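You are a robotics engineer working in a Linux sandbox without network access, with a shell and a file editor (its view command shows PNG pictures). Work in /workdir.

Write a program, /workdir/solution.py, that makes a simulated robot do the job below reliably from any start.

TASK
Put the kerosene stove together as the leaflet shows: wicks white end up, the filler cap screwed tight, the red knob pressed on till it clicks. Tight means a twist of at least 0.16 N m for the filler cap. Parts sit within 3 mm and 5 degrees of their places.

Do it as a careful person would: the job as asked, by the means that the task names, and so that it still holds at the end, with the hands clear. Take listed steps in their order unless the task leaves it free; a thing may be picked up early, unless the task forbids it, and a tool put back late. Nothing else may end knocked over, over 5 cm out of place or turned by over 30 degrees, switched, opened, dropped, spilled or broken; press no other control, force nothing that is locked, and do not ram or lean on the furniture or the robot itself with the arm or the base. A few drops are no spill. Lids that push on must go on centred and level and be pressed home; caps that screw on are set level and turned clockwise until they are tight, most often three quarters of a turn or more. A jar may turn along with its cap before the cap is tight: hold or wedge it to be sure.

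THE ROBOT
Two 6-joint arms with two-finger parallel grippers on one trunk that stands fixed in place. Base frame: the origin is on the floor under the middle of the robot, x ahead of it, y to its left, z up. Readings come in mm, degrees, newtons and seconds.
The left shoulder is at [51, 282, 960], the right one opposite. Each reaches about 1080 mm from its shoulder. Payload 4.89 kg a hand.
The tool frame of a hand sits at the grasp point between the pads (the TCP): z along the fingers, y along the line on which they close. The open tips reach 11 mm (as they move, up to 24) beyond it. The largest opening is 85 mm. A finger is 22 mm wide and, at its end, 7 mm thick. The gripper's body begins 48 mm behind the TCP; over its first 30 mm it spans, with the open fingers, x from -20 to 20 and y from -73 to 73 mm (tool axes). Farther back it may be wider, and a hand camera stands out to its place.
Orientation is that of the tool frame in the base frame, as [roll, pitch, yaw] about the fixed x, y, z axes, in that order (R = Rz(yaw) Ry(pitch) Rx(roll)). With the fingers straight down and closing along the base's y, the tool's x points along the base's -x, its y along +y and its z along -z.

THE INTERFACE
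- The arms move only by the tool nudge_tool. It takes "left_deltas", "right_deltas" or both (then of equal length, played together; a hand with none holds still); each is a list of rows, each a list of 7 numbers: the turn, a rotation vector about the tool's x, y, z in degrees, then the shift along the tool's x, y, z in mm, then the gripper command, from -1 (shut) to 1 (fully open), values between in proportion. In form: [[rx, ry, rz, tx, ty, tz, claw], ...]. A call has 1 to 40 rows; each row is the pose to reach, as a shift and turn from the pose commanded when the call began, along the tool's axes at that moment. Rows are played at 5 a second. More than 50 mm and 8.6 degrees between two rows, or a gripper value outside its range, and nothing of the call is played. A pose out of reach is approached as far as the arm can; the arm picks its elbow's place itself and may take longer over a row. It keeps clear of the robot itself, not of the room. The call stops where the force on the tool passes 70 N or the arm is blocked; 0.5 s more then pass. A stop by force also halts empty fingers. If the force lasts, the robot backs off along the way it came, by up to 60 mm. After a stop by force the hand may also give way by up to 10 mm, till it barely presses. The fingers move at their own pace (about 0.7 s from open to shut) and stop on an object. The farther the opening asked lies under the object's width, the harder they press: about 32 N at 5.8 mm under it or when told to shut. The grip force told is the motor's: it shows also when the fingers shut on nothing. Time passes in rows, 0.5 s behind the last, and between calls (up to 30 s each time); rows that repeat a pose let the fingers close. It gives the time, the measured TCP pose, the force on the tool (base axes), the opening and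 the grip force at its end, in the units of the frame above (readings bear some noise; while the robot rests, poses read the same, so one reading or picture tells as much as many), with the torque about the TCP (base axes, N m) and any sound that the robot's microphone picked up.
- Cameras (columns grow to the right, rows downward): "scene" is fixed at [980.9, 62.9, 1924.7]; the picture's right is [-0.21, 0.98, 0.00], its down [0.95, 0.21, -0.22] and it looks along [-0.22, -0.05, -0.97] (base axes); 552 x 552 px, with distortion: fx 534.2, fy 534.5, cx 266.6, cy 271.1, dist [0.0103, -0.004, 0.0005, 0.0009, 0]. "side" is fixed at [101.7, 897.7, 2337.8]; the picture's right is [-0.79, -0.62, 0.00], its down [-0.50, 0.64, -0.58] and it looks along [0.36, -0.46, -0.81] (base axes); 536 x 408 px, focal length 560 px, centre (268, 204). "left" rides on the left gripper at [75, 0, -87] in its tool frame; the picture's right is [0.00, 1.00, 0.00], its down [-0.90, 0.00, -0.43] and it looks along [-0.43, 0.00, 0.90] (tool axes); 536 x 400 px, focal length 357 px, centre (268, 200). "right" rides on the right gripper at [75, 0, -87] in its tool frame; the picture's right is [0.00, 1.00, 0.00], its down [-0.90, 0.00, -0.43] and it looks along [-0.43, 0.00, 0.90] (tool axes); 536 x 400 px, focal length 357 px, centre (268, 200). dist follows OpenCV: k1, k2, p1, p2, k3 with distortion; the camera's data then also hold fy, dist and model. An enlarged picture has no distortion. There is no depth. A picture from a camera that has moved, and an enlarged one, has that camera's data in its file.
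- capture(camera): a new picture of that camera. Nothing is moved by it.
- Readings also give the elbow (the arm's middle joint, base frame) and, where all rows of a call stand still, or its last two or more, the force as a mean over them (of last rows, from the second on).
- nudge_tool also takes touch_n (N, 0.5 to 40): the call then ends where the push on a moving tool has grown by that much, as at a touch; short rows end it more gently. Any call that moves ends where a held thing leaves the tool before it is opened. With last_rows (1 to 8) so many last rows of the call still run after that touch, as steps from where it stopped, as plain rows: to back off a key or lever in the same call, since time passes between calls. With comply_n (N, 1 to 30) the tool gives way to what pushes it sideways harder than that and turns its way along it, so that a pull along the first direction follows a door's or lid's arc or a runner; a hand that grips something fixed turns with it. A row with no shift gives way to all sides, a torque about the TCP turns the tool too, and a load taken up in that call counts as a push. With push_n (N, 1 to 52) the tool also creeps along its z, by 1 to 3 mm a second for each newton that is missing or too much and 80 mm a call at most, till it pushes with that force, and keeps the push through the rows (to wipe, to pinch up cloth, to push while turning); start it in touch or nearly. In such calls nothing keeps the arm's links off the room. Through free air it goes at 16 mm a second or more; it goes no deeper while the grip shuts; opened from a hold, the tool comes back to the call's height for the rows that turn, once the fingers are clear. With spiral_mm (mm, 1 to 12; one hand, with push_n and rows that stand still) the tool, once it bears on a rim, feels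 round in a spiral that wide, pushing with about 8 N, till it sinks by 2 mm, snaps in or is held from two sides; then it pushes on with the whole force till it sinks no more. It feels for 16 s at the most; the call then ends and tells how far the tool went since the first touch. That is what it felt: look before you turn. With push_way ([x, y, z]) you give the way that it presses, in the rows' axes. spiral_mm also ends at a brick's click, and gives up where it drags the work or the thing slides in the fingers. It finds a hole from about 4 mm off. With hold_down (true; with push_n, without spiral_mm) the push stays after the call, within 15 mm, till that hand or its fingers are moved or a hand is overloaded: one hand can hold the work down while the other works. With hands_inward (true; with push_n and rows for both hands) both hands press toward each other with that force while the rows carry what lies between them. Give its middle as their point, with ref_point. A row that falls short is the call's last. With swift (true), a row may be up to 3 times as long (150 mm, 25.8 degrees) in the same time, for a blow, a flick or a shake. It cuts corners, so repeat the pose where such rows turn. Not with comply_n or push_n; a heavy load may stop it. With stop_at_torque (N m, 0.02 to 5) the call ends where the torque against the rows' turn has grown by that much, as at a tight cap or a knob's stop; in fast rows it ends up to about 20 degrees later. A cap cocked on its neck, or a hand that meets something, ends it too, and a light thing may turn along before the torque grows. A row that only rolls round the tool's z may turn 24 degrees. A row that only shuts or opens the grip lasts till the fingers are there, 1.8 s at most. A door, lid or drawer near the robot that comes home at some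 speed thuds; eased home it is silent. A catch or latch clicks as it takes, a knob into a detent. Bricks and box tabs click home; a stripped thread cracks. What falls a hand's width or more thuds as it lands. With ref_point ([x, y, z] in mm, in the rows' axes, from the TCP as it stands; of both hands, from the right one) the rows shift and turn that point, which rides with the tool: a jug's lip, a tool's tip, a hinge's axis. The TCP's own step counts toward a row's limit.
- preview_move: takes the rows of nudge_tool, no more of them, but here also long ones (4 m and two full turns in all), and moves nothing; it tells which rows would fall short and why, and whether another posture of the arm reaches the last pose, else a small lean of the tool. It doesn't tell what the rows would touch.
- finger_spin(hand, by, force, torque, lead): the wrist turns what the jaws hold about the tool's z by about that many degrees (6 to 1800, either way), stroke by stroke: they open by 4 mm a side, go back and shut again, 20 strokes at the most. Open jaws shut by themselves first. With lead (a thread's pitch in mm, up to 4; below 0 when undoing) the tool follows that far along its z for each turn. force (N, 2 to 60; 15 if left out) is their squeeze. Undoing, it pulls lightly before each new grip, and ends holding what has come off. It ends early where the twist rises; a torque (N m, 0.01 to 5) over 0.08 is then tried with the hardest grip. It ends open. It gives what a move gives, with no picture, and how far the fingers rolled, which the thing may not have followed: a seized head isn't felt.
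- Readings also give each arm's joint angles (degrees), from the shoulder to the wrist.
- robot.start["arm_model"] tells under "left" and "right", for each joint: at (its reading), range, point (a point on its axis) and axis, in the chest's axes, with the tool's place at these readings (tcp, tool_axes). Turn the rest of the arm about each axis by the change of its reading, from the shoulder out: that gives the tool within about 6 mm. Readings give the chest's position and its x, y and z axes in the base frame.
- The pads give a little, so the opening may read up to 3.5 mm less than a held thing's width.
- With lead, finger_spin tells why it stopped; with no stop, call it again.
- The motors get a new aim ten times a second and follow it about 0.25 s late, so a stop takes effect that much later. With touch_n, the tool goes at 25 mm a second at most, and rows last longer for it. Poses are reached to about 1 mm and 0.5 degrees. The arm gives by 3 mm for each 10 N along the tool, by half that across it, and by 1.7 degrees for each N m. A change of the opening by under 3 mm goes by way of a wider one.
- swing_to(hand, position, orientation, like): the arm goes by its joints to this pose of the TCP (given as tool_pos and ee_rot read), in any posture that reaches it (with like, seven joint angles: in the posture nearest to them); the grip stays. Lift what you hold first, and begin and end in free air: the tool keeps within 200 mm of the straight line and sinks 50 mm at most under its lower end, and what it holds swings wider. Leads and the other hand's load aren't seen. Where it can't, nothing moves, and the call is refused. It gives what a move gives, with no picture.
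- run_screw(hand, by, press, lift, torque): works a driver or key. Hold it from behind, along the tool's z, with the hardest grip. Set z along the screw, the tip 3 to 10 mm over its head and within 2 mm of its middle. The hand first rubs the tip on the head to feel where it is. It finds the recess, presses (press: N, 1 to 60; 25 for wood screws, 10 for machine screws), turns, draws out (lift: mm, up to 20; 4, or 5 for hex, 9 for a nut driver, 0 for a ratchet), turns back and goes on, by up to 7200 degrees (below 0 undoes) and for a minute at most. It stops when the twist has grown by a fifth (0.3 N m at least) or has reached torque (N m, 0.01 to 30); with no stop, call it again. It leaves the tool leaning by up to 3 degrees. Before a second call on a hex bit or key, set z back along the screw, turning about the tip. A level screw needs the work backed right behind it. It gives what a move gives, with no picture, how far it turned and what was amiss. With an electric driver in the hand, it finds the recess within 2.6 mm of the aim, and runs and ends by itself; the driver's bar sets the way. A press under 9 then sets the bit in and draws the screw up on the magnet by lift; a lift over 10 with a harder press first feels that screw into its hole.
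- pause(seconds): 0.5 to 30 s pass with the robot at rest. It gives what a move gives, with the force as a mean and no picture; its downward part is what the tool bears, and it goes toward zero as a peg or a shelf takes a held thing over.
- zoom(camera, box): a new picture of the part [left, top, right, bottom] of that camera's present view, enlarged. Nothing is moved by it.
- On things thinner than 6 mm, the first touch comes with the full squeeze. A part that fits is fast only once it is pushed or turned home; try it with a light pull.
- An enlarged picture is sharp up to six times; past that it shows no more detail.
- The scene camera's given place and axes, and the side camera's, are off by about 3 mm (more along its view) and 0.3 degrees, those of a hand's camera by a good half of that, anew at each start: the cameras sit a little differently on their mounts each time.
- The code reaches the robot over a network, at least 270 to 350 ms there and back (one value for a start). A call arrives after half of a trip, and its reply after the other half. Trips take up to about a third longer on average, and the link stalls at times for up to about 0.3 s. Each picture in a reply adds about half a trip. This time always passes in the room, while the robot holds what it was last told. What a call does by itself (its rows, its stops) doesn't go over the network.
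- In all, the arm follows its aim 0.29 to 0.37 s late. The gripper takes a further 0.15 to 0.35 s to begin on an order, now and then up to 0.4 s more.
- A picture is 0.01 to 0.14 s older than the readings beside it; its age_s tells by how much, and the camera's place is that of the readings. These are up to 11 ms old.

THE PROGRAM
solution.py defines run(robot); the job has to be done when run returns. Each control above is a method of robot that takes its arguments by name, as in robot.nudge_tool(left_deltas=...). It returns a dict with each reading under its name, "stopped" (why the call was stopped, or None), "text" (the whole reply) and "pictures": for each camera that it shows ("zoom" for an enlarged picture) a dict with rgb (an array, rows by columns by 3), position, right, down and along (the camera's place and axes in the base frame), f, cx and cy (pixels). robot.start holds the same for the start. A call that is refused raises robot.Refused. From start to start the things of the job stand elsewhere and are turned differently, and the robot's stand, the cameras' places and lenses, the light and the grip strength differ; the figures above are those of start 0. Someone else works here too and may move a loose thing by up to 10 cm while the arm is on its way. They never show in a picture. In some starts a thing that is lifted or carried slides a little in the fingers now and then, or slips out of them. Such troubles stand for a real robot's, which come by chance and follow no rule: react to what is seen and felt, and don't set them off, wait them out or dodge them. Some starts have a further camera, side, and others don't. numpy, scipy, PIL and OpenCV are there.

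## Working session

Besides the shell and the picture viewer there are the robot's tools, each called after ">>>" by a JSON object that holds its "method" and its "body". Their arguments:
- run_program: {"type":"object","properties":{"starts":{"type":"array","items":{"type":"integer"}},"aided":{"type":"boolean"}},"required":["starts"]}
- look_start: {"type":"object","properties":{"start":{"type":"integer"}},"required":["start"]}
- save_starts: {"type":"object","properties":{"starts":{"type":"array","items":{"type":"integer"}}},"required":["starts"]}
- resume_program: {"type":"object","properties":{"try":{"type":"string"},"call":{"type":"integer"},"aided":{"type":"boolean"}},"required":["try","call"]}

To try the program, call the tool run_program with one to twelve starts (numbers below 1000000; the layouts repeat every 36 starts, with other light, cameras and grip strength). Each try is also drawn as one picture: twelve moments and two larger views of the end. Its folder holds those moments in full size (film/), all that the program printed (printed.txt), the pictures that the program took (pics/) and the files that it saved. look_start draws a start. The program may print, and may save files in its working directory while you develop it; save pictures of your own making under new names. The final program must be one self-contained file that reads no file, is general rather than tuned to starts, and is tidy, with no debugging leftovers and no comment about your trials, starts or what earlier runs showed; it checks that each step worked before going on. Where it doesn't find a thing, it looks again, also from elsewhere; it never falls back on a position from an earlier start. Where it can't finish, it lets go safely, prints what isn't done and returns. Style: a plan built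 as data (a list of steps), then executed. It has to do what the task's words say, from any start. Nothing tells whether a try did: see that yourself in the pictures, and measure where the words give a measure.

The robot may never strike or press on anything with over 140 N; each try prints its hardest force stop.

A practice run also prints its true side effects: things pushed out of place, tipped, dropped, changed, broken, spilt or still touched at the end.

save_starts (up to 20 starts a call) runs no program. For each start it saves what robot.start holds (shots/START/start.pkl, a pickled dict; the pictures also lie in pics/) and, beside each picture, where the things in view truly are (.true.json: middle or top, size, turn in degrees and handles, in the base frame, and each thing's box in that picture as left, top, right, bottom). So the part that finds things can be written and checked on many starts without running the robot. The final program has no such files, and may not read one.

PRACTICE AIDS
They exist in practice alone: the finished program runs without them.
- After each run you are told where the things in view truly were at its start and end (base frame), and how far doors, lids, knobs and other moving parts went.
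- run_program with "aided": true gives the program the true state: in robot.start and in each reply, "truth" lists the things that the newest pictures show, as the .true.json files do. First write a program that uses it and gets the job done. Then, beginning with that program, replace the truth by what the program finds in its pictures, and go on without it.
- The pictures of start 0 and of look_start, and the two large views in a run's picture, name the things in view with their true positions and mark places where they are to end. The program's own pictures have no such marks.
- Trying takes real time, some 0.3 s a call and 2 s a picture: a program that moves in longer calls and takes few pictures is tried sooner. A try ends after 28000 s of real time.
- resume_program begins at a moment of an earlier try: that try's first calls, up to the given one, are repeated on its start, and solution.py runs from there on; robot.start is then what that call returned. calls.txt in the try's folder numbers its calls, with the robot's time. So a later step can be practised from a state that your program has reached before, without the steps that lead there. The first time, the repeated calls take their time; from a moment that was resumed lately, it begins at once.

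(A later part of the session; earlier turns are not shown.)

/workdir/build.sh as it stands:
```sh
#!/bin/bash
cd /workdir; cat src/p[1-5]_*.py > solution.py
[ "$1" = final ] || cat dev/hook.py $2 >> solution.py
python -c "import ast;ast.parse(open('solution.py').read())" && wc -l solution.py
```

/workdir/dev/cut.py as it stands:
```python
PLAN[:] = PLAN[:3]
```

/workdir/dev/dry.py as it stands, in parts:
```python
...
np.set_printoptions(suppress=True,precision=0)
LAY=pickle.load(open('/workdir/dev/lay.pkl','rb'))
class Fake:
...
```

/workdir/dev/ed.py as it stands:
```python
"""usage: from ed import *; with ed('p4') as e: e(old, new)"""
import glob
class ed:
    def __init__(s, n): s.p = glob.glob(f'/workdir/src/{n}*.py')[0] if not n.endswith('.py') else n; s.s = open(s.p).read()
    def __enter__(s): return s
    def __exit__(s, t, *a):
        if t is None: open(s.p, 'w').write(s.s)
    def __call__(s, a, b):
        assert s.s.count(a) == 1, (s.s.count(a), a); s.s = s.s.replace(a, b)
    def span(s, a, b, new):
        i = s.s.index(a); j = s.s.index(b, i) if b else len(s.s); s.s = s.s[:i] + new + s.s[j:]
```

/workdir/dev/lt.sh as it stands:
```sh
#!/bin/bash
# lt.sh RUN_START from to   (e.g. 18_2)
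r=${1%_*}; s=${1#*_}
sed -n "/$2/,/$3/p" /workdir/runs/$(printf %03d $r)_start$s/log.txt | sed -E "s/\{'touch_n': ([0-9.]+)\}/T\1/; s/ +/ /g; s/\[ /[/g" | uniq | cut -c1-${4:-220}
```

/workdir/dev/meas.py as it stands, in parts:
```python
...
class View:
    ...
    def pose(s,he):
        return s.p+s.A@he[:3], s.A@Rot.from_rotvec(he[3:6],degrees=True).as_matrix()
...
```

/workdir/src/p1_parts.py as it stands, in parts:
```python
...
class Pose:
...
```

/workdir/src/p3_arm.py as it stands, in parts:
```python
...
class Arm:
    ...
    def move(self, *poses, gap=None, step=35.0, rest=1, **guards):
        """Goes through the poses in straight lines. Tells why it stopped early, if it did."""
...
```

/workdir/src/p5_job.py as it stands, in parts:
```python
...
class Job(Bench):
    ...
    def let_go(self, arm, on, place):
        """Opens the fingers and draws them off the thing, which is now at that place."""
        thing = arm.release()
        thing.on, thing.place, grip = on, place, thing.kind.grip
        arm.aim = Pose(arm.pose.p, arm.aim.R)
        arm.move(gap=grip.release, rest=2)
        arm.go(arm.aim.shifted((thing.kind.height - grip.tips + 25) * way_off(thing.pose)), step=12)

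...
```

```bash
cd /workdir && for s in 54 90; do echo == $s; dev/lt.sh 28_$s "CAL" "calibrate the" 150 | grep -v "^ *see \(heat\|pan\|post\|wick\|flame\|outer\|inner\|red\|filler\)" | cut -c1-125 | head -38; done
```

```text
== 54
 CAL right [0.1 -0.5 -1.2] [-1.4 1.2 -0.2] [0.06, 0.09, -0.11] [934.5 -67.0 740.0 lean 0.0 yaw -176.1] scene [-3.8 4.6 0. ]
 24r t47 n13 [932.9 -67. 892.1] F[0.8 0.3 -0.4] g62.3/0 
 see tank [17] 0.92/318 [934.6 -66.9 740.0 lean 0.0 yaw -176.1]
 26r t51 n8 [935.5 -67.3 862.5] F[0.2 0. -0.1] g62.3/0 T4 
 27r t53 n2 [935.4 -66.8 863.2] F[1.9 0.3 1.4] g47.9/24 
 GRASP tank right head 14 tilt 15 gap 47.9 hold [32.5 -0. 118.1]
 28r t55 n3 [935.5 -66.8 863.2] F[-0.9 -2.8 -7. ] g47.9/24 
 29r t58 n9 [918.8 -15.6 873.7] F[-3.5 -0.5 10.4] g0.2/14 
bring the tank within reach: the tank slipped out of the fingers
 30r t60 n4 [920.9 -16.8 887.8] F[0.1 -0.3 -0.1] g0.2/19 stopped in row 3 (right hand): the held thing left the tool; the com
 31r t61 n4 [917.8 -19.4 969.1] F[0.1 0.5 0.3] g0.2/19 
 32r t67 n23 [397.9 -329.4 1038.3] F[-0.2 0.8 0.2] g0.2/20 
 survey tank [[923, -20]]
 see tank [28] 0.69/564 [922.7 -20.7 740.0 lean 0.0 yaw -156.8]
 44r t82 n22 [922.1 -19.1 892.8] F[-0.1 0.1 0.3] g62.4/0 
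 see tank [29] 0.91/317 [922.6 -20.3 740.0 lean 0.0 yaw -156.7]
 46r t86 n8 [923.6 -20.3 862.5] F[-0.5 -0.9 0.4] g62.4/0 T4 
 47r t88 n2 [923.6 -20.4 863.5] F[-0.1 0.1 2. ] g48.3/24 
 GRASP tank right head 13 tilt 15 gap 48.3 hold [33.2 0. 117.9]
 48r t90 n3 [923.6 -20.4 863.5] F[-1.3 -0.7 -9.2] g47.9/24 
 49r t92 n9 [923.1 -72.8 863.9] F[-4.3 5.5 -7.7] g48.4/23 
 50r t94 n3 [923. -72.9 864. ] F[-1.7 5.6 0.2] g48.4/24 
 51r t96 n2 [923.1 -72.8 864.1] F[-0.1 -0.1 0.6] g62.5/0 
 52r t98 n4 [923.1 -75.2 895.1] F[0.4 -0.6 0.4] g62.5/0 
 see tank [30] 0.87/324 [921.7 -73.6 740.0 lean 0.0 yaw -138.7]
 54r t102 n5 [923.3 -75.4 890.5] F[0.9 -0.2 0.7] g62.5/0 
 see tank [31] 0.87/392 [921.8 -73.7 740.0 lean 0.0 yaw -138.7]
 56r t106 n8 [922.1 -76.4 860.7] F[0.1 -0.2 2.6] g62.5/0 T4 
 57r t108 n2 [921.3 -74. 863.4] F[-1. 5.8 6.3] g48.4/24 
 GRASP tank right head 11 tilt 15 gap 48.4 hold [31.2 0. 116.6]
 58r t110 n3 [921.4 -74. 863.4] F[-2.4 3.3 -3. ] g48.4/24 
 59r t113 n10 [915.9 -23.9 863.3] F[4.5 -8.7 2.3] g48.9/24 
 60r t114 n3 [915.8 -23.9 863.3] F[3.3 -11.2 8.8] g48.9/24 
 61r t116 n2 [915.9 -24.1 863.4] F[0.5 0.6 -0.5] g63.1/0 
 62r t118 n4 [914.2 -19.6 891.4] F[-0.6 -0.5 0.3] g63.1/0 
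 see tank [32] 0.88/381 [915.6 -24.4 740.0 lean 0.0 yaw -125.3]
== calibrate the hand cameras (88s real, call 63)
 CAL left [-0.6 -1.3 0.5] [0.9 -0.9 0.1] [-0.03, 0.16, 0.13] [915.6 -24.7 740.0 lean 0.0 yaw -125.6] scene [-3.8 4.6 0. ]
== 90
 CAL right [0.1 0.3 -0.9] [2.1 1.1 -1.1] [-0.08, 0.08, -0.11] [934.5 -66.9 740.0 lean 0.0 yaw -176.2] scene [3.8 -5. 0. ]
 24r t47 n13 [936.8 -65.8 892. ] F[1. 0.5 0. ] g62.2/0 
 see tank [17] 0.89/318 [934.6 -67.0 740.0 lean 0.0 yaw -176.2]
 26r t50 n8 [934.2 -67.9 861.8] F[1.3 0.1 -0.1] g62.2/0 T4 
 27r t53 n2 [934. -66.9 863.4] F[0.8 0.1 2.8] g47.7/28 
 GRASP tank right head 14 tilt 15 gap 47.7 hold [30.8 0. 117.9]
 28r t54 n3 [934.1 -66.9 863.4] F[-1. -0.5 -9.3] g47.7/28 
 29r t57 n9 [921.3 -22. 864.3] F[3.6 -6.6 -8.1] g48.5/28 
 30r t59 n3 [921.3 -22. 864.3] F[2.6 -5.4 0.4] g48.5/28 
 31r t61 n2 [921.2 -22. 864.5] F[-0.4 -0.1 1. ] g61.9/0 
 32r t63 n4 [918.5 -18.6 893.6] F[-0.1 -0.1 -0.2] g61.9/0 
 see tank [18] 0.87/400 [923.0 -21.0 740.0 lean 0.0 yaw -154.8]
 34r t68 n6 [922. -19.5 889.6] F[0.9 0.4 0.2] g61.9/0 
 see tank [19] 0.90/302 [922.9 -21.0 740.0 lean 0.0 yaw -154.8]
 36r t72 n8 [922.4 -18.7 860.5] F[-0.1 0.2 1.6] g61.9/0 T4 TOUCH@8
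 37r t74 n2 [922.8 -20.9 863.5] F[0.2 -4.8 4. ] g48.0/28 
 GRASP tank right head 15 tilt 15 gap 48.0 hold [30.9 -0. 116.5]
 38r t75 n3 [922.8 -20.8 863.5] F[1.6 -3.2 -3.6] g48.0/28 
 39r t78 n10 [921.8 -66.8 863.6] F[-1.5 13.7 2.5] g48.6/28 
 40r t80 n4 [924. -79.6 863.6] F[-2.6 9.5 -2.7] g47.9/28 
 41r t82 n3 [923.9 -79.7 863.6] F[0.2 9.4 6.5] g47.9/28 
 42r t84 n2 [923.8 -79.6 863.6] F[-0.2 1. -0.2] g62.0/0 
 43r t86 n4 [924.7 -84.2 891.9] F[-0.3 0.7 -0.5] g62.0/0 
 see tank [20] 0.88/340 [924.6 -79.4 740.0 lean 0.0 yaw -144.1]
 45r t90 n3 [926.1 -82.3 888.9] F[0.5 -0.1 -0.7] g62.0/0 
 see tank [21] 0.88/383 [924.4 -79.5 740.0 lean 0.0 yaw -144.1]
 47r t94 n8 [925.5 -83.7 860.8] F[0.4 -0.7 1.1] g62.0/0 T4 TOUCH@8
 48r t96 n4 [925. -83.4 890.8] F[-0.3 -0.1 0.3] g62.0/0 
bring the tank within reach: the fingers met something above the tank
 49r t101 n21 [401.4 -332. 1043. ] F[1.2 -0.1 -0.4] g62.0/0 
 survey tank [[923, -79]]
 see tank [32] 0.94/559 [924.2 -79.3 740.0 lean 0.0 yaw -144.4]
 61r t116 n21 [925.1 -81.1 891.5] F[-0.6 -0.8 -0.1] g62.0/0 
 see tank [33] 0.85/392 [924.4 -79.3 740.0 lean 0.0 yaw -144.0]
 63r t119 n8 [924.9 -81.3 861.7] F[0.7 -0.5 0.6] g62.0/0 T4 
 64r t122 n2 [924.4 -79.4 863.3] F[-0.7 4.4 1.3] g48.9/28 
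 GRASP tank right head 16 tilt 15 gap 48.9 hold [31. 0. 117.7]
 65r t123 n3 [924.5 -79.4 863.3] F[0.9 5.9 -6.8] g48.9/27 
```

```bash
cd /workdir && cat > /tmp/e.py <<'EOF'
import sys; sys.path.insert(0,'/workdir/dev')
from ed import *
with ed('p5') as e:
    e("        arm.aim = Pose(arm.pose.p, arm.aim.R)\n        arm.move(gap=grip.release", "        arm.move(gap=grip.release")
    e("            arm.aim = Pose(arm.pose.p, arm.aim.R)\n", "")
EOF
python /tmp/e.py && ./build.sh dev
```

```text
1894 solution.py
```

>>> {"method": "run_program", "body": {"starts": [20,21,22,23,24,25,36,37,40,42,45,48]}}

```text
start 20: the program ran to its end; ended at 1165 s after 491 calls; force stops 0; side effects: none; picture: runs/029_start20/film.png
truly, at the start (base frame, mm): stove tank middle [884.0, -5.0, 794.0], turned -89.0 degrees; wick middle [746.0, -184.0, 766.0], turned -76.0 degrees; wick middle [755.0, -219.0, 766.0], turned -76.0 degrees; wick middle [764.0, -254.0, 766.0], turned -76.0 degrees; wick middle [772.0, -288.0, 766.0], turned -76.0 degrees; wick middle [782.0, -174.0, 766.0], turned -76.0 degrees; wick middle [791.0, -209.0, 766.0], turned -76.0 degrees; wick middle [800.0, -244.0, 766.0], turned -76.0 degrees; wick middle [809.0, -279.0, 766.0], turned -76.0 degrees; inner chimney middle [916.0, -495.0, 777.0], turned 137.0 degrees; outer chimney middle [1072.0, -532.0, 787.0], turned 135.0 degrees; heat shield middle [1082.0, -315.0, 795.0], turned -90.0 degrees; flame spreader middle [911.0, -406.0, 753.0], turned -95.0 degrees; stove post middle [728.0, 306.0, 818.0], turned -82.0 degrees; stove post middle [735.0, 261.0, 818.0], turned -82.0 degrees; stove post middle [742.0, 215.0, 818.0], turned -82.0 degrees
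truly, at the end (base frame, mm): stove tank middle [843.0, 3.0, 794.0], turned -88.0 degrees; wick middle [807.0, -13.0, 846.0], turned -69.0 degrees; wick middle [829.0, -34.0, 846.0], turned -58.0 degrees; wick middle [857.0, 40.0, 846.0], turned -84.0 degrees; wick middle [878.0, 18.0, 846.0], turned 12.0 degrees; inner chimney middle [842.0, 3.0, 877.0], turned 168.0 degrees; outer chimney middle [843.0, 3.0, 872.0], turned 178.0 degrees; heat shield middle [844.0, 3.0, 870.0], turned -59.0 degrees; flame spreader middle [842.0, 4.0, 920.0], turned -63.0 degrees; stove post middle [769.0, 73.0, 888.0], turned -98.0 degrees; stove post middle [913.0, 77.0, 888.0], turned -96.0 degrees; stove post middle [917.0, -67.0, 888.0], turned -96.0 degrees; stove post middle [773.0, -72.0, 888.0], turned -99.0 degrees; pan support middle [844.0, 3.0, 961.0], turned -178.0 degrees; filler cap middle [840.0, 104.0, 826.0], turned 156.0 degrees; wick knob middle [742.0, 0.0, 831.0], turned -123.0 degrees
put wick 8 in: the wick slipped out of the fingers #92
found wick on wick block [ 808 -279  765] lean 1 to 138  #104
The stove is put together. #177
END 862s real #177

start 21: the program ran to its end; ended at 1111 s after 474 calls; force stops 0; side effects: none; picture: runs/029_start21/film.png
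truly, at the start (base frame, mm): stove tank middle [864.0, 44.0, 794.0], turned -100.0 degrees; wick middle [690.0, -225.0, 766.0], turned -99.0 degrees; wick middle [685.0, -260.0, 766.0], turned -99.0 degrees; wick middle [679.0, -296.0, 766.0], turned -99.0 degrees; wick middle [673.0, -331.0, 766.0], turned -99.0 degrees; wick middle [728.0, -231.0, 766.0], turned -99.0 degrees; wick middle [722.0, -266.0, 766.0], turned -99.0 degrees; wick middle [716.0, -302.0, 766.0], turned -99.0 degrees; wick middle [711.0, -337.0, 766.0], turned -99.0 degrees; inner chimney middle [899.0, -478.0, 777.0], turned 71.0 degrees; outer chimney middle [1075.0, -448.0, 787.0], turned -124.0 degrees; heat shield middle [879.0, -262.0, 795.0], turned -122.0 degrees; flame spreader middle [646.0, -113.0, 753.0], turned -71.0 degrees; stove post middle [670.0, 427.0, 818.0], turned -94.0 degrees; stove post middle [667.0, 381.0, 818.0], turned -94.0 degrees; stove post middle [663.0, 335.0, 818.0], turned -94.0 degrees
truly, at the end (base frame, mm): stove tank middle [835.0, -1.0, 794.0], turned -99.0 degrees; wick middle [796.0, -10.0, 846.0], turned -122.0 degrees; wick middle [815.0, -34.0, 846.0], turned -169.0 degrees; wick middle [844.0, -38.0, 846.0], turned -118.0 degrees; wick middle [868.0, -21.0, 846.0], turned -68.0 degrees; wick middle [873.0, 9.0, 846.0], turned -89.0 degrees; wick middle [855.0, 33.0, 846.0], turned -159.0 degrees; wick middle [825.0, 37.0, 846.0], turned -120.0 degrees; wick middle [801.0, 20.0, 846.0], turned -39.0 degrees; inner chimney middle [834.0, -1.0, 877.0], turned 102.0 degrees; outer chimney middle [835.0, 1.0, 872.0], turned -83.0 degrees; heat shield middle [835.0, -1.0, 870.0], turned -111.0 degrees; flame spreader middle [834.0, 0.0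, 920.0], turned -66.0 degrees; stove post middle [775.0, 82.0, 888.0], turned -128.0 degrees; stove post middle [917.0, 60.0, 888.0], turned -120.0 degrees; stove post middle [895.0, -83.0, 888.0], turned -120.0 degrees
put wick 5 in: the wick is not where it was expected #69
found wick on wick block [ 728 -230  765] lean 1 to 129  #81
The stove is put together. #175
END 823s real #175

start 22: the program ran to its end; ended at 1050 s after 461 calls; force stops 0; side effects: none; picture: runs/029_start22/film.png
truly, at the start (base frame, mm): stove tank middle [832.0, 98.0, 794.0], turned -91.0 degrees; wick middle [699.0, -124.0, 766.0], turned -105.0 degrees; wick middle [690.0, -159.0, 766.0], turned -105.0 degrees; wick middle [681.0, -194.0, 766.0], turned -105.0 degrees; wick middle [671.0, -229.0, 766.0], turned -105.0 degrees; wick middle [736.0, -134.0, 766.0], turned -105.0 degrees; wick middle [727.0, -169.0, 766.0], turned -105.0 degrees; wick middle [717.0, -204.0, 766.0], turned -105.0 degrees; wick middle [708.0, -239.0, 766.0], turned -105.0 degrees; inner chimney middle [932.0, -425.0, 777.0], turned -12.0 degrees; outer chimney middle [1058.0, -342.0, 787.0], turned 119.0 degrees; heat shield middle [873.0, -147.0, 795.0], turned -105.0 degrees; flame spreader middle [753.0, -354.0, 753.0], turned -161.0 degrees; stove post middle [667.0, 495.0, 818.0], turned -92.0 degrees; stove post middle [665.0, 449.0, 818.0], turned -92.0 degrees; stove post middle [664.0, 403.0, 818.0], turned -92.0 degrees
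truly, at the end (base frame, mm): stove tank middle [771.0, 76.0, 794.0], turned -89.0 degrees; wick middle [735.0, 61.0, 846.0], turned -109.0 degrees; wick middle [757.0, 39.0, 846.0], turned -150.0 degrees; wick middle [807.0, 91.0, 846.0], turned -81.0 degrees; wick middle [785.0, 112.0, 846.0], turned -150.0 degrees; inner chimney middle [771.0, 76.0, 877.0], turned 23.0 degrees; outer chimney middle [772.0, 75.0, 872.0], turned 149.0 degrees; heat shield middle [771.0, 77.0, 870.0], turned -74.0 degrees; flame spreader middle [771.0, 76.0, 920.0], turned -138.0 degrees; stove post middle [698.0, 147.0, 888.0], turned -117.0 degrees; stove post middle [842.0, 149.0, 888.0], turned -117.0 degrees; stove post middle [844.0, 5.0, 888.0], turned -121.0 degrees; stove post middle [700.0, 3.0, 888.0], turned -119.0 degrees; pan support middle [771.0, 76.0, 961.0], turned 91.0 degrees; filler cap middle [770.0, 177.0, 826.0], turned -60.0 degrees; wick knob middle [670.0, 74.0, 831.0], turned -155.0 degrees
set the inner chimney on: the fingers met something above the inner chimney #96
The stove is put together. #172
END 773s real #172

start 23: the program ran to its end; ended at 1062 s after 459 calls; force stops 0; side effects: none; picture: runs/029_start23/film.png
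truly, at the start (base frame, mm): stove tank middle [885.0, 71.0, 794.0], turned -3.0 degrees; wick middle [736.0, -160.0, 766.0], turned -71.0 degrees; wick middle [748.0, -194.0, 766.0], turned -71.0 degrees; wick middle [759.0, -228.0, 766.0], turned -71.0 degrees; wick middle [771.0, -262.0, 766.0], turned -71.0 degrees; wick middle [772.0, -148.0, 766.0], turned -71.0 degrees; wick middle [784.0, -182.0, 766.0], turned -71.0 degrees; wick middle [795.0, -216.0, 766.0], turned -71.0 degrees; wick middle [807.0, -250.0, 766.0], turned -71.0 degrees; inner chimney middle [903.0, -494.0, 777.0], turned -164.0 degrees; outer chimney middle [1031.0, -382.0, 787.0], turned 41.0 degrees; heat shield middle [926.0, -181.0, 795.0], turned -93.0 degrees; flame spreader middle [899.0, -355.0, 753.0], turned -101.0 degrees; stove post middle [753.0, 512.0, 818.0], turned -90.0 degrees; stove post middle [753.0, 466.0, 818.0], turned -90.0 degrees; stove post middle [753.0, 420.0, 818.0], turned -90.0 degrees
truly, at the end (base frame, mm): stove tank middle [794.0, 36.0, 794.0], turned -2.0 degrees; wick middle [829.0, 19.0, 846.0], turned -32.0 degrees; wick middle [810.0, 72.0, 846.0], turned -59.0 degrees; wick middle [831.0, 49.0, 846.0], turned 8.0 degrees; wick middle [780.0, 73.0, 846.0], turned -12.0 degrees; wick middle [757.0, 23.0, 846.0], turned 17.0 degrees; wick middle [778.0, 1.0, 846.0], turned -83.0 degrees; inner chimney middle [794.0, 36.0, 877.0], turned -136.0 degrees; outer chimney middle [794.0, 37.0, 872.0], turned 69.0 degrees; heat shield middle [794.0, 37.0, 870.0], turned -76.0 degrees; flame spreader middle [794.0, 37.0, 920.0], turned -73.0 degrees; stove post middle [720.0, -33.0, 888.0], turned -131.0 degrees; stove post middle [725.0, 111.0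, 888.0], turned -112.0 degrees; stove post middle [869.0, 105.0, 888.0], turned -112.0 degrees; stove post middle [864.0, -39.0, 888.0], turned -122.0 degrees; pan support middle [794.0, 35.0, 961.0], turned 178.0 degrees
The stove is put together. #163
END 769s real #163

start 24: the program ran to its end; ended at 1070 s after 450 calls; force stops 0; side effects: none; picture: runs/029_start24/film.png
truly, at the start (base frame, mm): stove tank middle [859.0, -102.0, 794.0], turned -88.0 degrees; wick middle [659.0, -277.0, 766.0], turned -89.0 degrees; wick middle [660.0, -313.0, 766.0], turned -89.0 degrees; wick middle [661.0, -349.0, 766.0], turned -89.0 degrees; wick middle [662.0, -385.0, 766.0], turned -89.0 degrees; wick middle [697.0, -276.0, 766.0], turned -89.0 degrees; wick middle [698.0, -312.0, 766.0], turned -89.0 degrees; wick middle [699.0, -348.0, 766.0], turned -89.0 degrees; wick middle [700.0, -384.0, 766.0], turned -89.0 degrees; inner chimney middle [714.0, -507.0, 777.0], turned 86.0 degrees; outer chimney middle [863.0, -581.0, 787.0], turned -167.0 degrees; heat shield middle [988.0, -384.0, 795.0], turned -98.0 degrees; flame spreader middle [807.0, -396.0, 753.0], turned -18.0 degrees; stove post middle [662.0, 297.0, 818.0], turned -87.0 degrees; stove post middle [665.0, 251.0, 818.0], turned -87.0 degrees; stove post middle [667.0, 205.0, 818.0], turned -87.0 degrees
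truly, at the end (base frame, mm): stove tank middle [782.0, -110.0, 794.0], turned -89.0 degrees; wick middle [746.0, -125.0, 846.0], turned -79.0 degrees; wick middle [767.0, -146.0, 846.0], turned -49.0 degrees; wick middle [817.0, -95.0, 846.0], turned 21.0 degrees; wick middle [796.0, -74.0, 846.0], turned -109.0 degrees; inner chimney middle [782.0, -110.0, 877.0], turned 116.0 degrees; outer chimney middle [781.0, -111.0, 872.0], turned -138.0 degrees; heat shield middle [782.0, -110.0, 870.0], turned -57.0 degrees; flame spreader middle [782.0, -110.0, 920.0], turned 2.0 degrees; stove post middle [709.0, -39.0, 888.0], turned -119.0 degrees; stove post middle [853.0, -37.0, 888.0], turned -99.0 degrees; stove post middle [855.0, -181.0, 888.0], turned -110.0 degrees; stove post middle [710.0, -183.0, 888.0], turned -119.0 degrees; pan support middle [782.0, -110.0, 961.0], turned 91.0 degrees; filler cap middle [781.0, -9.0, 826.0], turned -53.0 degrees; wick knob middle [681.0, -112.0, 831.0], turned 6.0 degrees
The stove is put together. #159
END 750s real #159

start 25: the program ran to its end; ended at 1099 s after 489 calls; force stops 0; side effects: none; picture: runs/029_start25/film.png
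truly, at the start (base frame, mm): stove tank middle [843.0, 29.0, 794.0], turned -85.0 degrees; wick middle [696.0, -186.0, 766.0], turned -84.0 degrees; wick middle [700.0, -222.0, 766.0], turned -84.0 degrees; wick middle [704.0, -257.0, 766.0], turned -84.0 degrees; wick middle [707.0, -293.0, 766.0], turned -84.0 degrees; wick middle [734.0, -182.0, 766.0], turned -84.0 degrees; wick middle [738.0, -218.0, 766.0], turned -84.0 degrees; wick middle [741.0, -254.0, 766.0], turned -84.0 degrees; wick middle [745.0, -289.0, 766.0], turned -84.0 degrees; inner chimney middle [710.0, -438.0, 777.0], turned 122.0 degrees; outer chimney middle [930.0, -415.0, 787.0], turned -108.0 degrees; heat shield middle [1095.0, -232.0, 795.0], turned -102.0 degrees; flame spreader middle [944.0, -198.0, 753.0], turned 133.0 degrees; stove post middle [674.0, 415.0, 818.0], turned -92.0 degrees; stove post middle [672.0, 369.0, 818.0], turned -92.0 degrees; stove post middle [671.0, 323.0, 818.0], turned -92.0 degrees
truly, at the end (base frame, mm): stove tank middle [814.0, 8.0, 794.0], turned -84.0 degrees; wick middle [779.0, -10.0, 846.0], turned -125.0 degrees; wick middle [802.0, -29.0, 846.0], turned -94.0 degrees; wick middle [832.0, -26.0, 846.0], turned -21.0 degrees; wick middle [849.0, 26.0, 846.0], turned -10.0 degrees; wick middle [825.0, 46.0, 846.0], turned -95.0 degrees; inner chimney middle [814.0, 8.0, 877.0], turned 148.0 degrees; outer chimney middle [813.0, 8.0, 872.0], turned -82.0 degrees; heat shield middle [813.0, 8.0, 870.0], turned -67.0 degrees; flame spreader middle [813.0, 8.0, 920.0], turned 139.0 degrees; stove post middle [735.0, 73.0, 888.0], turned -116.0 degrees; stove post middle [879.0, 87.0, 888.0], turned -120.0 degrees; stove post middle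 [893.0, -57.0, 888.0], turned -125.0 degrees; stove post middle [750.0, -71.0, 888.0], turned -114.0 degrees; pan support middle [815.0, 8.0, 961.0], turned 95.0 degrees; filler cap middle [804.0, 108.0, 826.0], turned -141.0 degrees
set the heat shield on: the heat shield is not where it was expected #119
put on None [926.9 -271.7 740.0 lean 0.0 yaw 0.0] #127
The stove is put together. #169
END 806s real #169

start 36: the program ran to its end; ended at 1517 s after 701 calls; force stops 0; side effects: none; picture: runs/029_start36/film.png
truly, at the start (base frame, mm): stove tank middle [841.0, 45.0, 794.0], turned -93.0 degrees; wick middle [658.0, -181.0, 766.0], turned -93.0 degrees; wick middle [657.0, -217.0, 766.0], turned -93.0 degrees; wick middle [655.0, -253.0, 766.0], turned -93.0 degrees; wick middle [653.0, -288.0, 766.0], turned -93.0 degrees; wick middle [696.0, -182.0, 766.0], turned -93.0 degrees; wick middle [695.0, -218.0, 766.0], turned -93.0 degrees; wick middle [693.0, -254.0, 766.0], turned -93.0 degrees; wick middle [691.0, -290.0, 766.0], turned -93.0 degrees; inner chimney middle [788.0, -356.0, 777.0], turned 46.0 degrees; outer chimney middle [955.0, -352.0, 787.0], turned -153.0 degrees; heat shield middle [948.0, -183.0, 795.0], turned -88.0 degrees; flame spreader middle [784.0, -260.0, 753.0], turned -93.0 degrees; stove post middle [674.0, 434.0, 818.0], turned -93.0 degrees; stove post middle [672.0, 388.0, 818.0], turned -93.0 degrees; stove post middle [670.0, 342.0, 818.0], turned -93.0 degrees
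truly, at the end (base frame, mm): stove tank middle [804.0, 24.0, 794.0], turned -92.0 degrees; wick middle [768.0, 11.0, 846.0], turned -125.0 degrees; wick middle [790.0, 61.0, 846.0], turned 39.0 degrees; wick middle [788.0, -11.0, 846.0], turned -125.0 degrees; wick middle [818.0, -12.0, 846.0], turned -72.0 degrees; wick middle [839.0, 8.0, 846.0], turned -123.0 degrees; wick middle [841.0, 37.0, 846.0], turned -83.0 degrees; wick middle [768.0, 40.0, 846.0], turned 3.0 degrees; wick middle [820.0, 60.0, 846.0], turned -102.0 degrees; inner chimney middle [804.0, 25.0, 877.0], turned 74.0 degrees; outer chimney middle [804.0, 24.0, 872.0], turned -128.0 degrees; heat shield middle [804.0, 23.0, 870.0], turned -62.0 degrees; flame spreader middle [803.0, 25.0, 920.0], turned -83.0 degrees; stove post middle [734.0, 99.0, 888.0], turned -120.0 degrees; stove post middle [878.0, 94.0, 888.0], turned -112.0 degrees; stove post middle [873.0, -50.0, 888.0], turned -122.0 degrees
press the red knob on: the red knob is not where it was expected #24
put wick 2 in: the wick slipped out of the fingers #60
found wick on None [ 619 -244  742] lean 85 to 91  #84
put wick 6 in: the flame spreader seems to have been moved #113
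put wick 6 in: the wick slipped out of the fingers #124
found wick on None [ 687 -197  760] lean 85 to 166  #148
put wick 7 in: the fingers met something above the wick #159
put wick 7 in: the fingers met something above the wick #173
set the flame spreader on: the flame spreader slipped out of the fingers #213
set the outer chimney on: the outer chimney slipped out of the fingers #230
The stove is put together. #294
END 1160s real #294

start 37: the program ran to its end; ended at 1133 s after 498 calls; force stops 0; side effects: none; picture: runs/029_start37/film.png
truly, at the start (base frame, mm): stove tank middle [900.0, -50.0, 794.0], turned -90.0 degrees; wick middle [784.0, -250.0, 766.0], turned -92.0 degrees; wick middle [783.0, -286.0, 766.0], turned -92.0 degrees; wick middle [782.0, -322.0, 766.0], turned -92.0 degrees; wick middle [780.0, -358.0, 766.0], turned -92.0 degrees; wick middle [822.0, -251.0, 766.0], turned -92.0 degrees; wick middle [821.0, -287.0, 766.0], turned -92.0 degrees; wick middle [820.0, -323.0, 766.0], turned -92.0 degrees; wick middle [818.0, -359.0, 766.0], turned -92.0 degrees; inner chimney middle [962.0, -462.0, 777.0], turned 164.0 degrees; outer chimney middle [1075.0, -463.0, 787.0], turned -171.0 degrees; heat shield middle [958.0, -278.0, 795.0], turned 3.0 degrees; flame spreader middle [751.0, -566.0, 753.0], turned 49.0 degrees; stove post middle [726.0, 308.0, 818.0], turned -93.0 degrees; stove post middle [724.0, 262.0, 818.0], turned -93.0 degrees; stove post middle [722.0, 216.0, 818.0], turned -93.0 degrees
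truly, at the end (base frame, mm): stove tank middle [810.0, -16.0, 794.0], turned -73.0 degrees; wick middle [780.0, -41.0, 846.0], turned -124.0 degrees; wick middle [806.0, -55.0, 846.0], turned -144.0 degrees; wick middle [835.0, -46.0, 846.0], turned -73.0 degrees; wick middle [839.0, 9.0, 846.0], turned 29.0 degrees; wick middle [813.0, 23.0, 846.0], turned -93.0 degrees; wick middle [784.0, 14.0, 846.0], turned -54.0 degrees; inner chimney middle [810.0, -17.0, 877.0], turned -170.0 degrees; outer chimney middle [809.0, -15.0, 872.0], turned -136.0 degrees; heat shield middle [811.0, -16.0, 870.0], turned 30.0 degrees; flame spreader middle [810.0, -16.0, 920.0], turned 87.0 degrees; stove post middle [719.0, 31.0, 888.0], turned -113.0 degrees; stove post middle [857.0, 74.0, 888.0], turned -102.0 degrees; stove post middle [900.0, -63.0, 888.0], turned -112.0 degrees; stove post middle [763.0, -107.0, 888.0], turned -111.0 degrees; pan support middle [810.0, -17.0, 961.0], turned -73.0 degrees
bring the tank within reach: the tank is not where it was expected #15
The stove is put together. #179
END 822s real #179

start 40: the program ran to its end; ended at 1370 s after 583 calls; force stops 0; side effects: none; picture: runs/029_start40/film.png
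truly, at the start (base frame, mm): stove tank middle [840.0, 18.0, 794.0], turned -62.0 degrees; wick middle [665.0, -204.0, 766.0], turned -84.0 degrees; wick middle [668.0, -240.0, 766.0], turned -84.0 degrees; wick middle [672.0, -276.0, 766.0], turned -84.0 degrees; wick middle [676.0, -312.0, 766.0], turned -84.0 degrees; wick middle [702.0, -200.0, 766.0], turned -84.0 degrees; wick middle [706.0, -236.0, 766.0], turned -84.0 degrees; wick middle [710.0, -272.0, 766.0], turned -84.0 degrees; wick middle [714.0, -308.0, 766.0], turned -84.0 degrees; inner chimney middle [739.0, -402.0, 777.0], turned -102.0 degrees; outer chimney middle [982.0, -447.0, 787.0], turned -111.0 degrees; heat shield middle [964.0, -269.0, 795.0], turned -78.0 degrees; flame spreader middle [803.0, -308.0, 753.0], turned -109.0 degrees; stove post middle [672.0, 372.0, 818.0], turned -95.0 degrees; stove post middle [668.0, 327.0, 818.0], turned -95.0 degrees; stove post middle [664.0, 281.0, 818.0], turned -95.0 degrees
truly, at the end (base frame, mm): stove tank middle [840.0, 18.0, 794.0], turned -62.0 degrees; wick middle [816.0, -12.0, 846.0], turned -71.0 degrees; wick middle [843.0, -21.0, 846.0], turned -42.0 degrees; wick middle [870.0, -7.0, 846.0], turned -31.0 degrees; wick middle [865.0, 48.0, 846.0], turned -70.0 degrees; wick middle [836.0, 57.0, 846.0], turned -16.0 degrees; inner chimney middle [840.0, 18.0, 877.0], turned -74.0 degrees; outer chimney middle [841.0, 19.0, 872.0], turned -84.0 degrees; heat shield middle [840.0, 17.0, 870.0], turned -70.0 degrees; flame spreader middle [839.0, 19.0, 920.0], turned -88.0 degrees; stove post middle [743.0, 48.0, 888.0], turned -122.0 degrees; stove post middle [870.0, 115.0, 888.0], turned -113.0 degrees; stove post middle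 [938.0, -12.0, 888.0], turned -122.0 degrees; stove post middle [810.0, -80.0, 888.0], turned -111.0 degrees; pan support middle [841.0, 18.0, 961.0], turned -62.0 degrees; filler cap middle [793.0, 107.0, 826.0], turned 14.0 degrees
put wick 7 in: the wick slipped out of the fingers #79
found wick on None [ 714 -290  761] lean 92 to -61  #127
lay the pan support on: the pan support is not where it was expected #206
lay the pan support on: the pan support slipped out of the fingers #212
lay the pan support on: the pan support slipped out of the fingers #218
The stove is put together. #229
END 1028s real #229

start 42: the program ran to its end; ended at 1138 s after 503 calls; force stops 0; side effects: none; picture: runs/029_start42/film.png
truly, at the start (base frame, mm): stove tank middle [908.0, 39.0, 794.0], turned -91.0 degrees; wick middle [702.0, -187.0, 766.0], turned -85.0 degrees; wick middle [705.0, -223.0, 766.0], turned -85.0 degrees; wick middle [708.0, -259.0, 766.0], turned -85.0 degrees; wick middle [711.0, -295.0, 766.0], turned -85.0 degrees; wick middle [740.0, -184.0, 766.0], turned -85.0 degrees; wick middle [743.0, -220.0, 766.0], turned -85.0 degrees; wick middle [746.0, -256.0, 766.0], turned -85.0 degrees; wick middle [749.0, -292.0, 766.0], turned -85.0 degrees; inner chimney middle [883.0, -417.0, 777.0], turned 173.0 degrees; outer chimney middle [1028.0, -386.0, 787.0], turned 176.0 degrees; heat shield middle [960.0, -182.0, 795.0], turned -90.0 degrees; flame spreader middle [834.0, -199.0, 753.0], turned -104.0 degrees; stove post middle [746.0, 468.0, 818.0], turned -103.0 degrees; stove post middle [736.0, 423.0, 818.0], turned -103.0 degrees; stove post middle [726.0, 378.0, 818.0], turned -103.0 degrees
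truly, at the end (base frame, mm): stove tank middle [814.0, 8.0, 794.0], turned -91.0 degrees; wick middle [777.0, -6.0, 846.0], turned -122.0 degrees; wick middle [798.0, -28.0, 846.0], turned -101.0 degrees; wick middle [850.0, 21.0, 846.0], turned -17.0 degrees; wick middle [829.0, 44.0, 846.0], turned -70.0 degrees; inner chimney middle [814.0, 8.0, 877.0], turned -159.0 degrees; outer chimney middle [813.0, 8.0, 872.0], turned -156.0 degrees; heat shield middle [813.0, 7.0, 870.0], turned -51.0 degrees; flame spreader middle [814.0, 8.0, 920.0], turned -94.0 degrees; stove post middle [743.0, 81.0, 888.0], turned -141.0 degrees; stove post middle [888.0, 78.0, 888.0], turned -120.0 degrees; stove post middle [884.0, -66.0, 888.0], turned -131.0 degrees; stove post middle [740.0, -63.0, 888.0], turned -130.0 degrees; pan support middle [814.0, 7.0, 961.0], turned -91.0 degrees; filler cap middle [816.0, 108.0, 826.0], turned -67.0 degrees; wick knob middle [713.0, 10.0, 831.0], turned 111.0 degrees
calibrate the hand cameras: the tank is not where it was expected #22
The stove is put together. #183
END 838s real #183

start 45: the program ran to its end; ended at 1077 s after 492 calls; force stops 0; side effects: none; picture: runs/029_start45/film.png
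truly, at the start (base frame, mm): stove tank middle [854.0, 89.0, 794.0], turned -91.0 degrees; wick middle [719.0, -79.0, 766.0], turned -104.0 degrees; wick middle [710.0, -114.0, 766.0], turned -104.0 degrees; wick middle [701.0, -149.0, 766.0], turned -104.0 degrees; wick middle [692.0, -184.0, 766.0], turned -104.0 degrees; wick middle [756.0, -89.0, 766.0], turned -104.0 degrees; wick middle [747.0, -123.0, 766.0], turned -104.0 degrees; wick middle [738.0, -158.0, 766.0], turned -104.0 degrees; wick middle [729.0, -193.0, 766.0], turned -104.0 degrees; inner chimney middle [652.0, -294.0, 777.0], turned 28.0 degrees; outer chimney middle [833.0, -417.0, 787.0], turned -68.0 degrees; heat shield middle [941.0, -171.0, 795.0], turned -77.0 degrees; flame spreader middle [774.0, -278.0, 753.0], turned -114.0 degrees; stove post middle [675.0, 462.0, 818.0], turned -88.0 degrees; stove post middle [676.0, 416.0, 818.0], turned -88.0 degrees; stove post middle [678.0, 370.0, 818.0], turned -88.0 degrees
truly, at the end (base frame, mm): stove tank middle [745.0, 111.0, 794.0], turned -90.0 degrees; wick middle [709.0, 96.0, 846.0], turned -110.0 degrees; wick middle [730.0, 75.0, 846.0], turned -162.0 degrees; wick middle [781.0, 126.0, 846.0], turned -80.0 degrees; wick middle [760.0, 147.0, 846.0], turned -58.0 degrees; inner chimney middle [745.0, 112.0, 877.0], turned 58.0 degrees; outer chimney middle [745.0, 112.0, 872.0], turned -25.0 degrees; heat shield middle [746.0, 111.0, 870.0], turned -47.0 degrees; flame spreader middle [744.0, 113.0, 920.0], turned -84.0 degrees; stove post middle [672.0, 183.0, 888.0], turned -109.0 degrees; stove post middle [816.0, 184.0, 888.0], turned -110.0 degrees; stove post middle [817.0, 39.0, 888.0], turned -125.0 degrees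; stove post middle [673.0, 38.0, 888.0], turned -109.0 degrees; pan support middle [745.0, 112.0, 961.0], turned -180.0 degrees; filler cap middle [744.0, 212.0, 826.0], turned -16.0 degrees; wick knob middle [644.0, 111.0, 831.0], turned -50.0 degrees
set the outer chimney on: the outer chimney slipped out of the fingers #110
set the outer chimney on: the outer chimney is not where it was expected #118
The stove is put together. #181
END 801s real #181

start 48: the program ran to its end; ended at 1103 s after 462 calls; force stops 0; side effects: none; picture: runs/029_start48/film.png
truly, at the start (base frame, mm): stove tank middle [880.0, 42.0, 794.0], turned -87.0 degrees; wick middle [671.0, -151.0, 766.0], turned -79.0 degrees; wick middle [678.0, -186.0, 766.0], turned -79.0 degrees; wick middle [685.0, -222.0, 766.0], turned -79.0 degrees; wick middle [691.0, -257.0, 766.0], turned -79.0 degrees; wick middle [708.0, -144.0, 766.0], turned -79.0 degrees; wick middle [715.0, -179.0, 766.0], turned -79.0 degrees; wick middle [722.0, -214.0, 766.0], turned -79.0 degrees; wick middle [729.0, -250.0, 766.0], turned -79.0 degrees; inner chimney middle [780.0, -467.0, 777.0], turned 101.0 degrees; outer chimney middle [996.0, -366.0, 787.0], turned 79.0 degrees; heat shield middle [910.0, -182.0, 795.0], turned -90.0 degrees; flame spreader middle [811.0, -347.0, 753.0], turned -171.0 degrees; stove post middle [675.0, 470.0, 818.0], turned -93.0 degrees; stove post middle [672.0, 424.0, 818.0], turned -93.0 degrees; stove post middle [670.0, 379.0, 818.0], turned -93.0 degrees
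truly, at the end (base frame, mm): stove tank middle [804.0, 27.0, 794.0], turned -87.0 degrees; wick middle [769.0, 11.0, 846.0], turned -67.0 degrees; wick middle [791.0, -10.0, 846.0], turned -57.0 degrees; wick middle [840.0, 43.0, 846.0], turned -13.0 degrees; wick middle [817.0, 64.0, 846.0], turned -54.0 degrees; inner chimney middle [803.0, 27.0, 877.0], turned 133.0 degrees; outer chimney middle [805.0, 26.0, 872.0], turned 112.0 degrees; heat shield middle [805.0, 28.0, 870.0], turned -57.0 degrees; flame spreader middle [803.0, 27.0, 920.0], turned -148.0 degrees; stove post middle [729.0, 95.0, 888.0], turned -126.0 degrees; stove post middle [873.0, 103.0, 888.0], turned -117.0 degrees; stove post middle [880.0, -42.0, 888.0], turned -118.0 degrees; stove post middle [736.0, -49.0, 888.0], turned -128.0 degrees; pan support middle [805.0, 27.0, 961.0], turned -177.0 degrees; filler cap middle [799.0, 128.0, 826.0], turned 160.0 degrees; wick knob middle [703.0, 22.0, 831.0], turned 42.0 degrees
The stove is put together. #160
END 792s real #160
```

```bash
cd /workdir; ls; wc -l src/*; cat build.sh
```

```text
build.sh
dev
mont.py
old
pics
runs
shots
show_truth.py
solution.py
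src
start0
  420 src/p1_parts.py
  333 src/p2_sight.py
  319 src/p3_arm.py
  306 src/p4_bench.py
  430 src/p5_job.py
 1808 total
#!/bin/bash
cd /workdir; cat src/p[1-5]_*.py > solution.py
[ "$1" = final ] || cat dev/hook.py $2 >> solution.py
python -c "import ast;ast.parse(open('solution.py').read())" && wc -l solution.py
```

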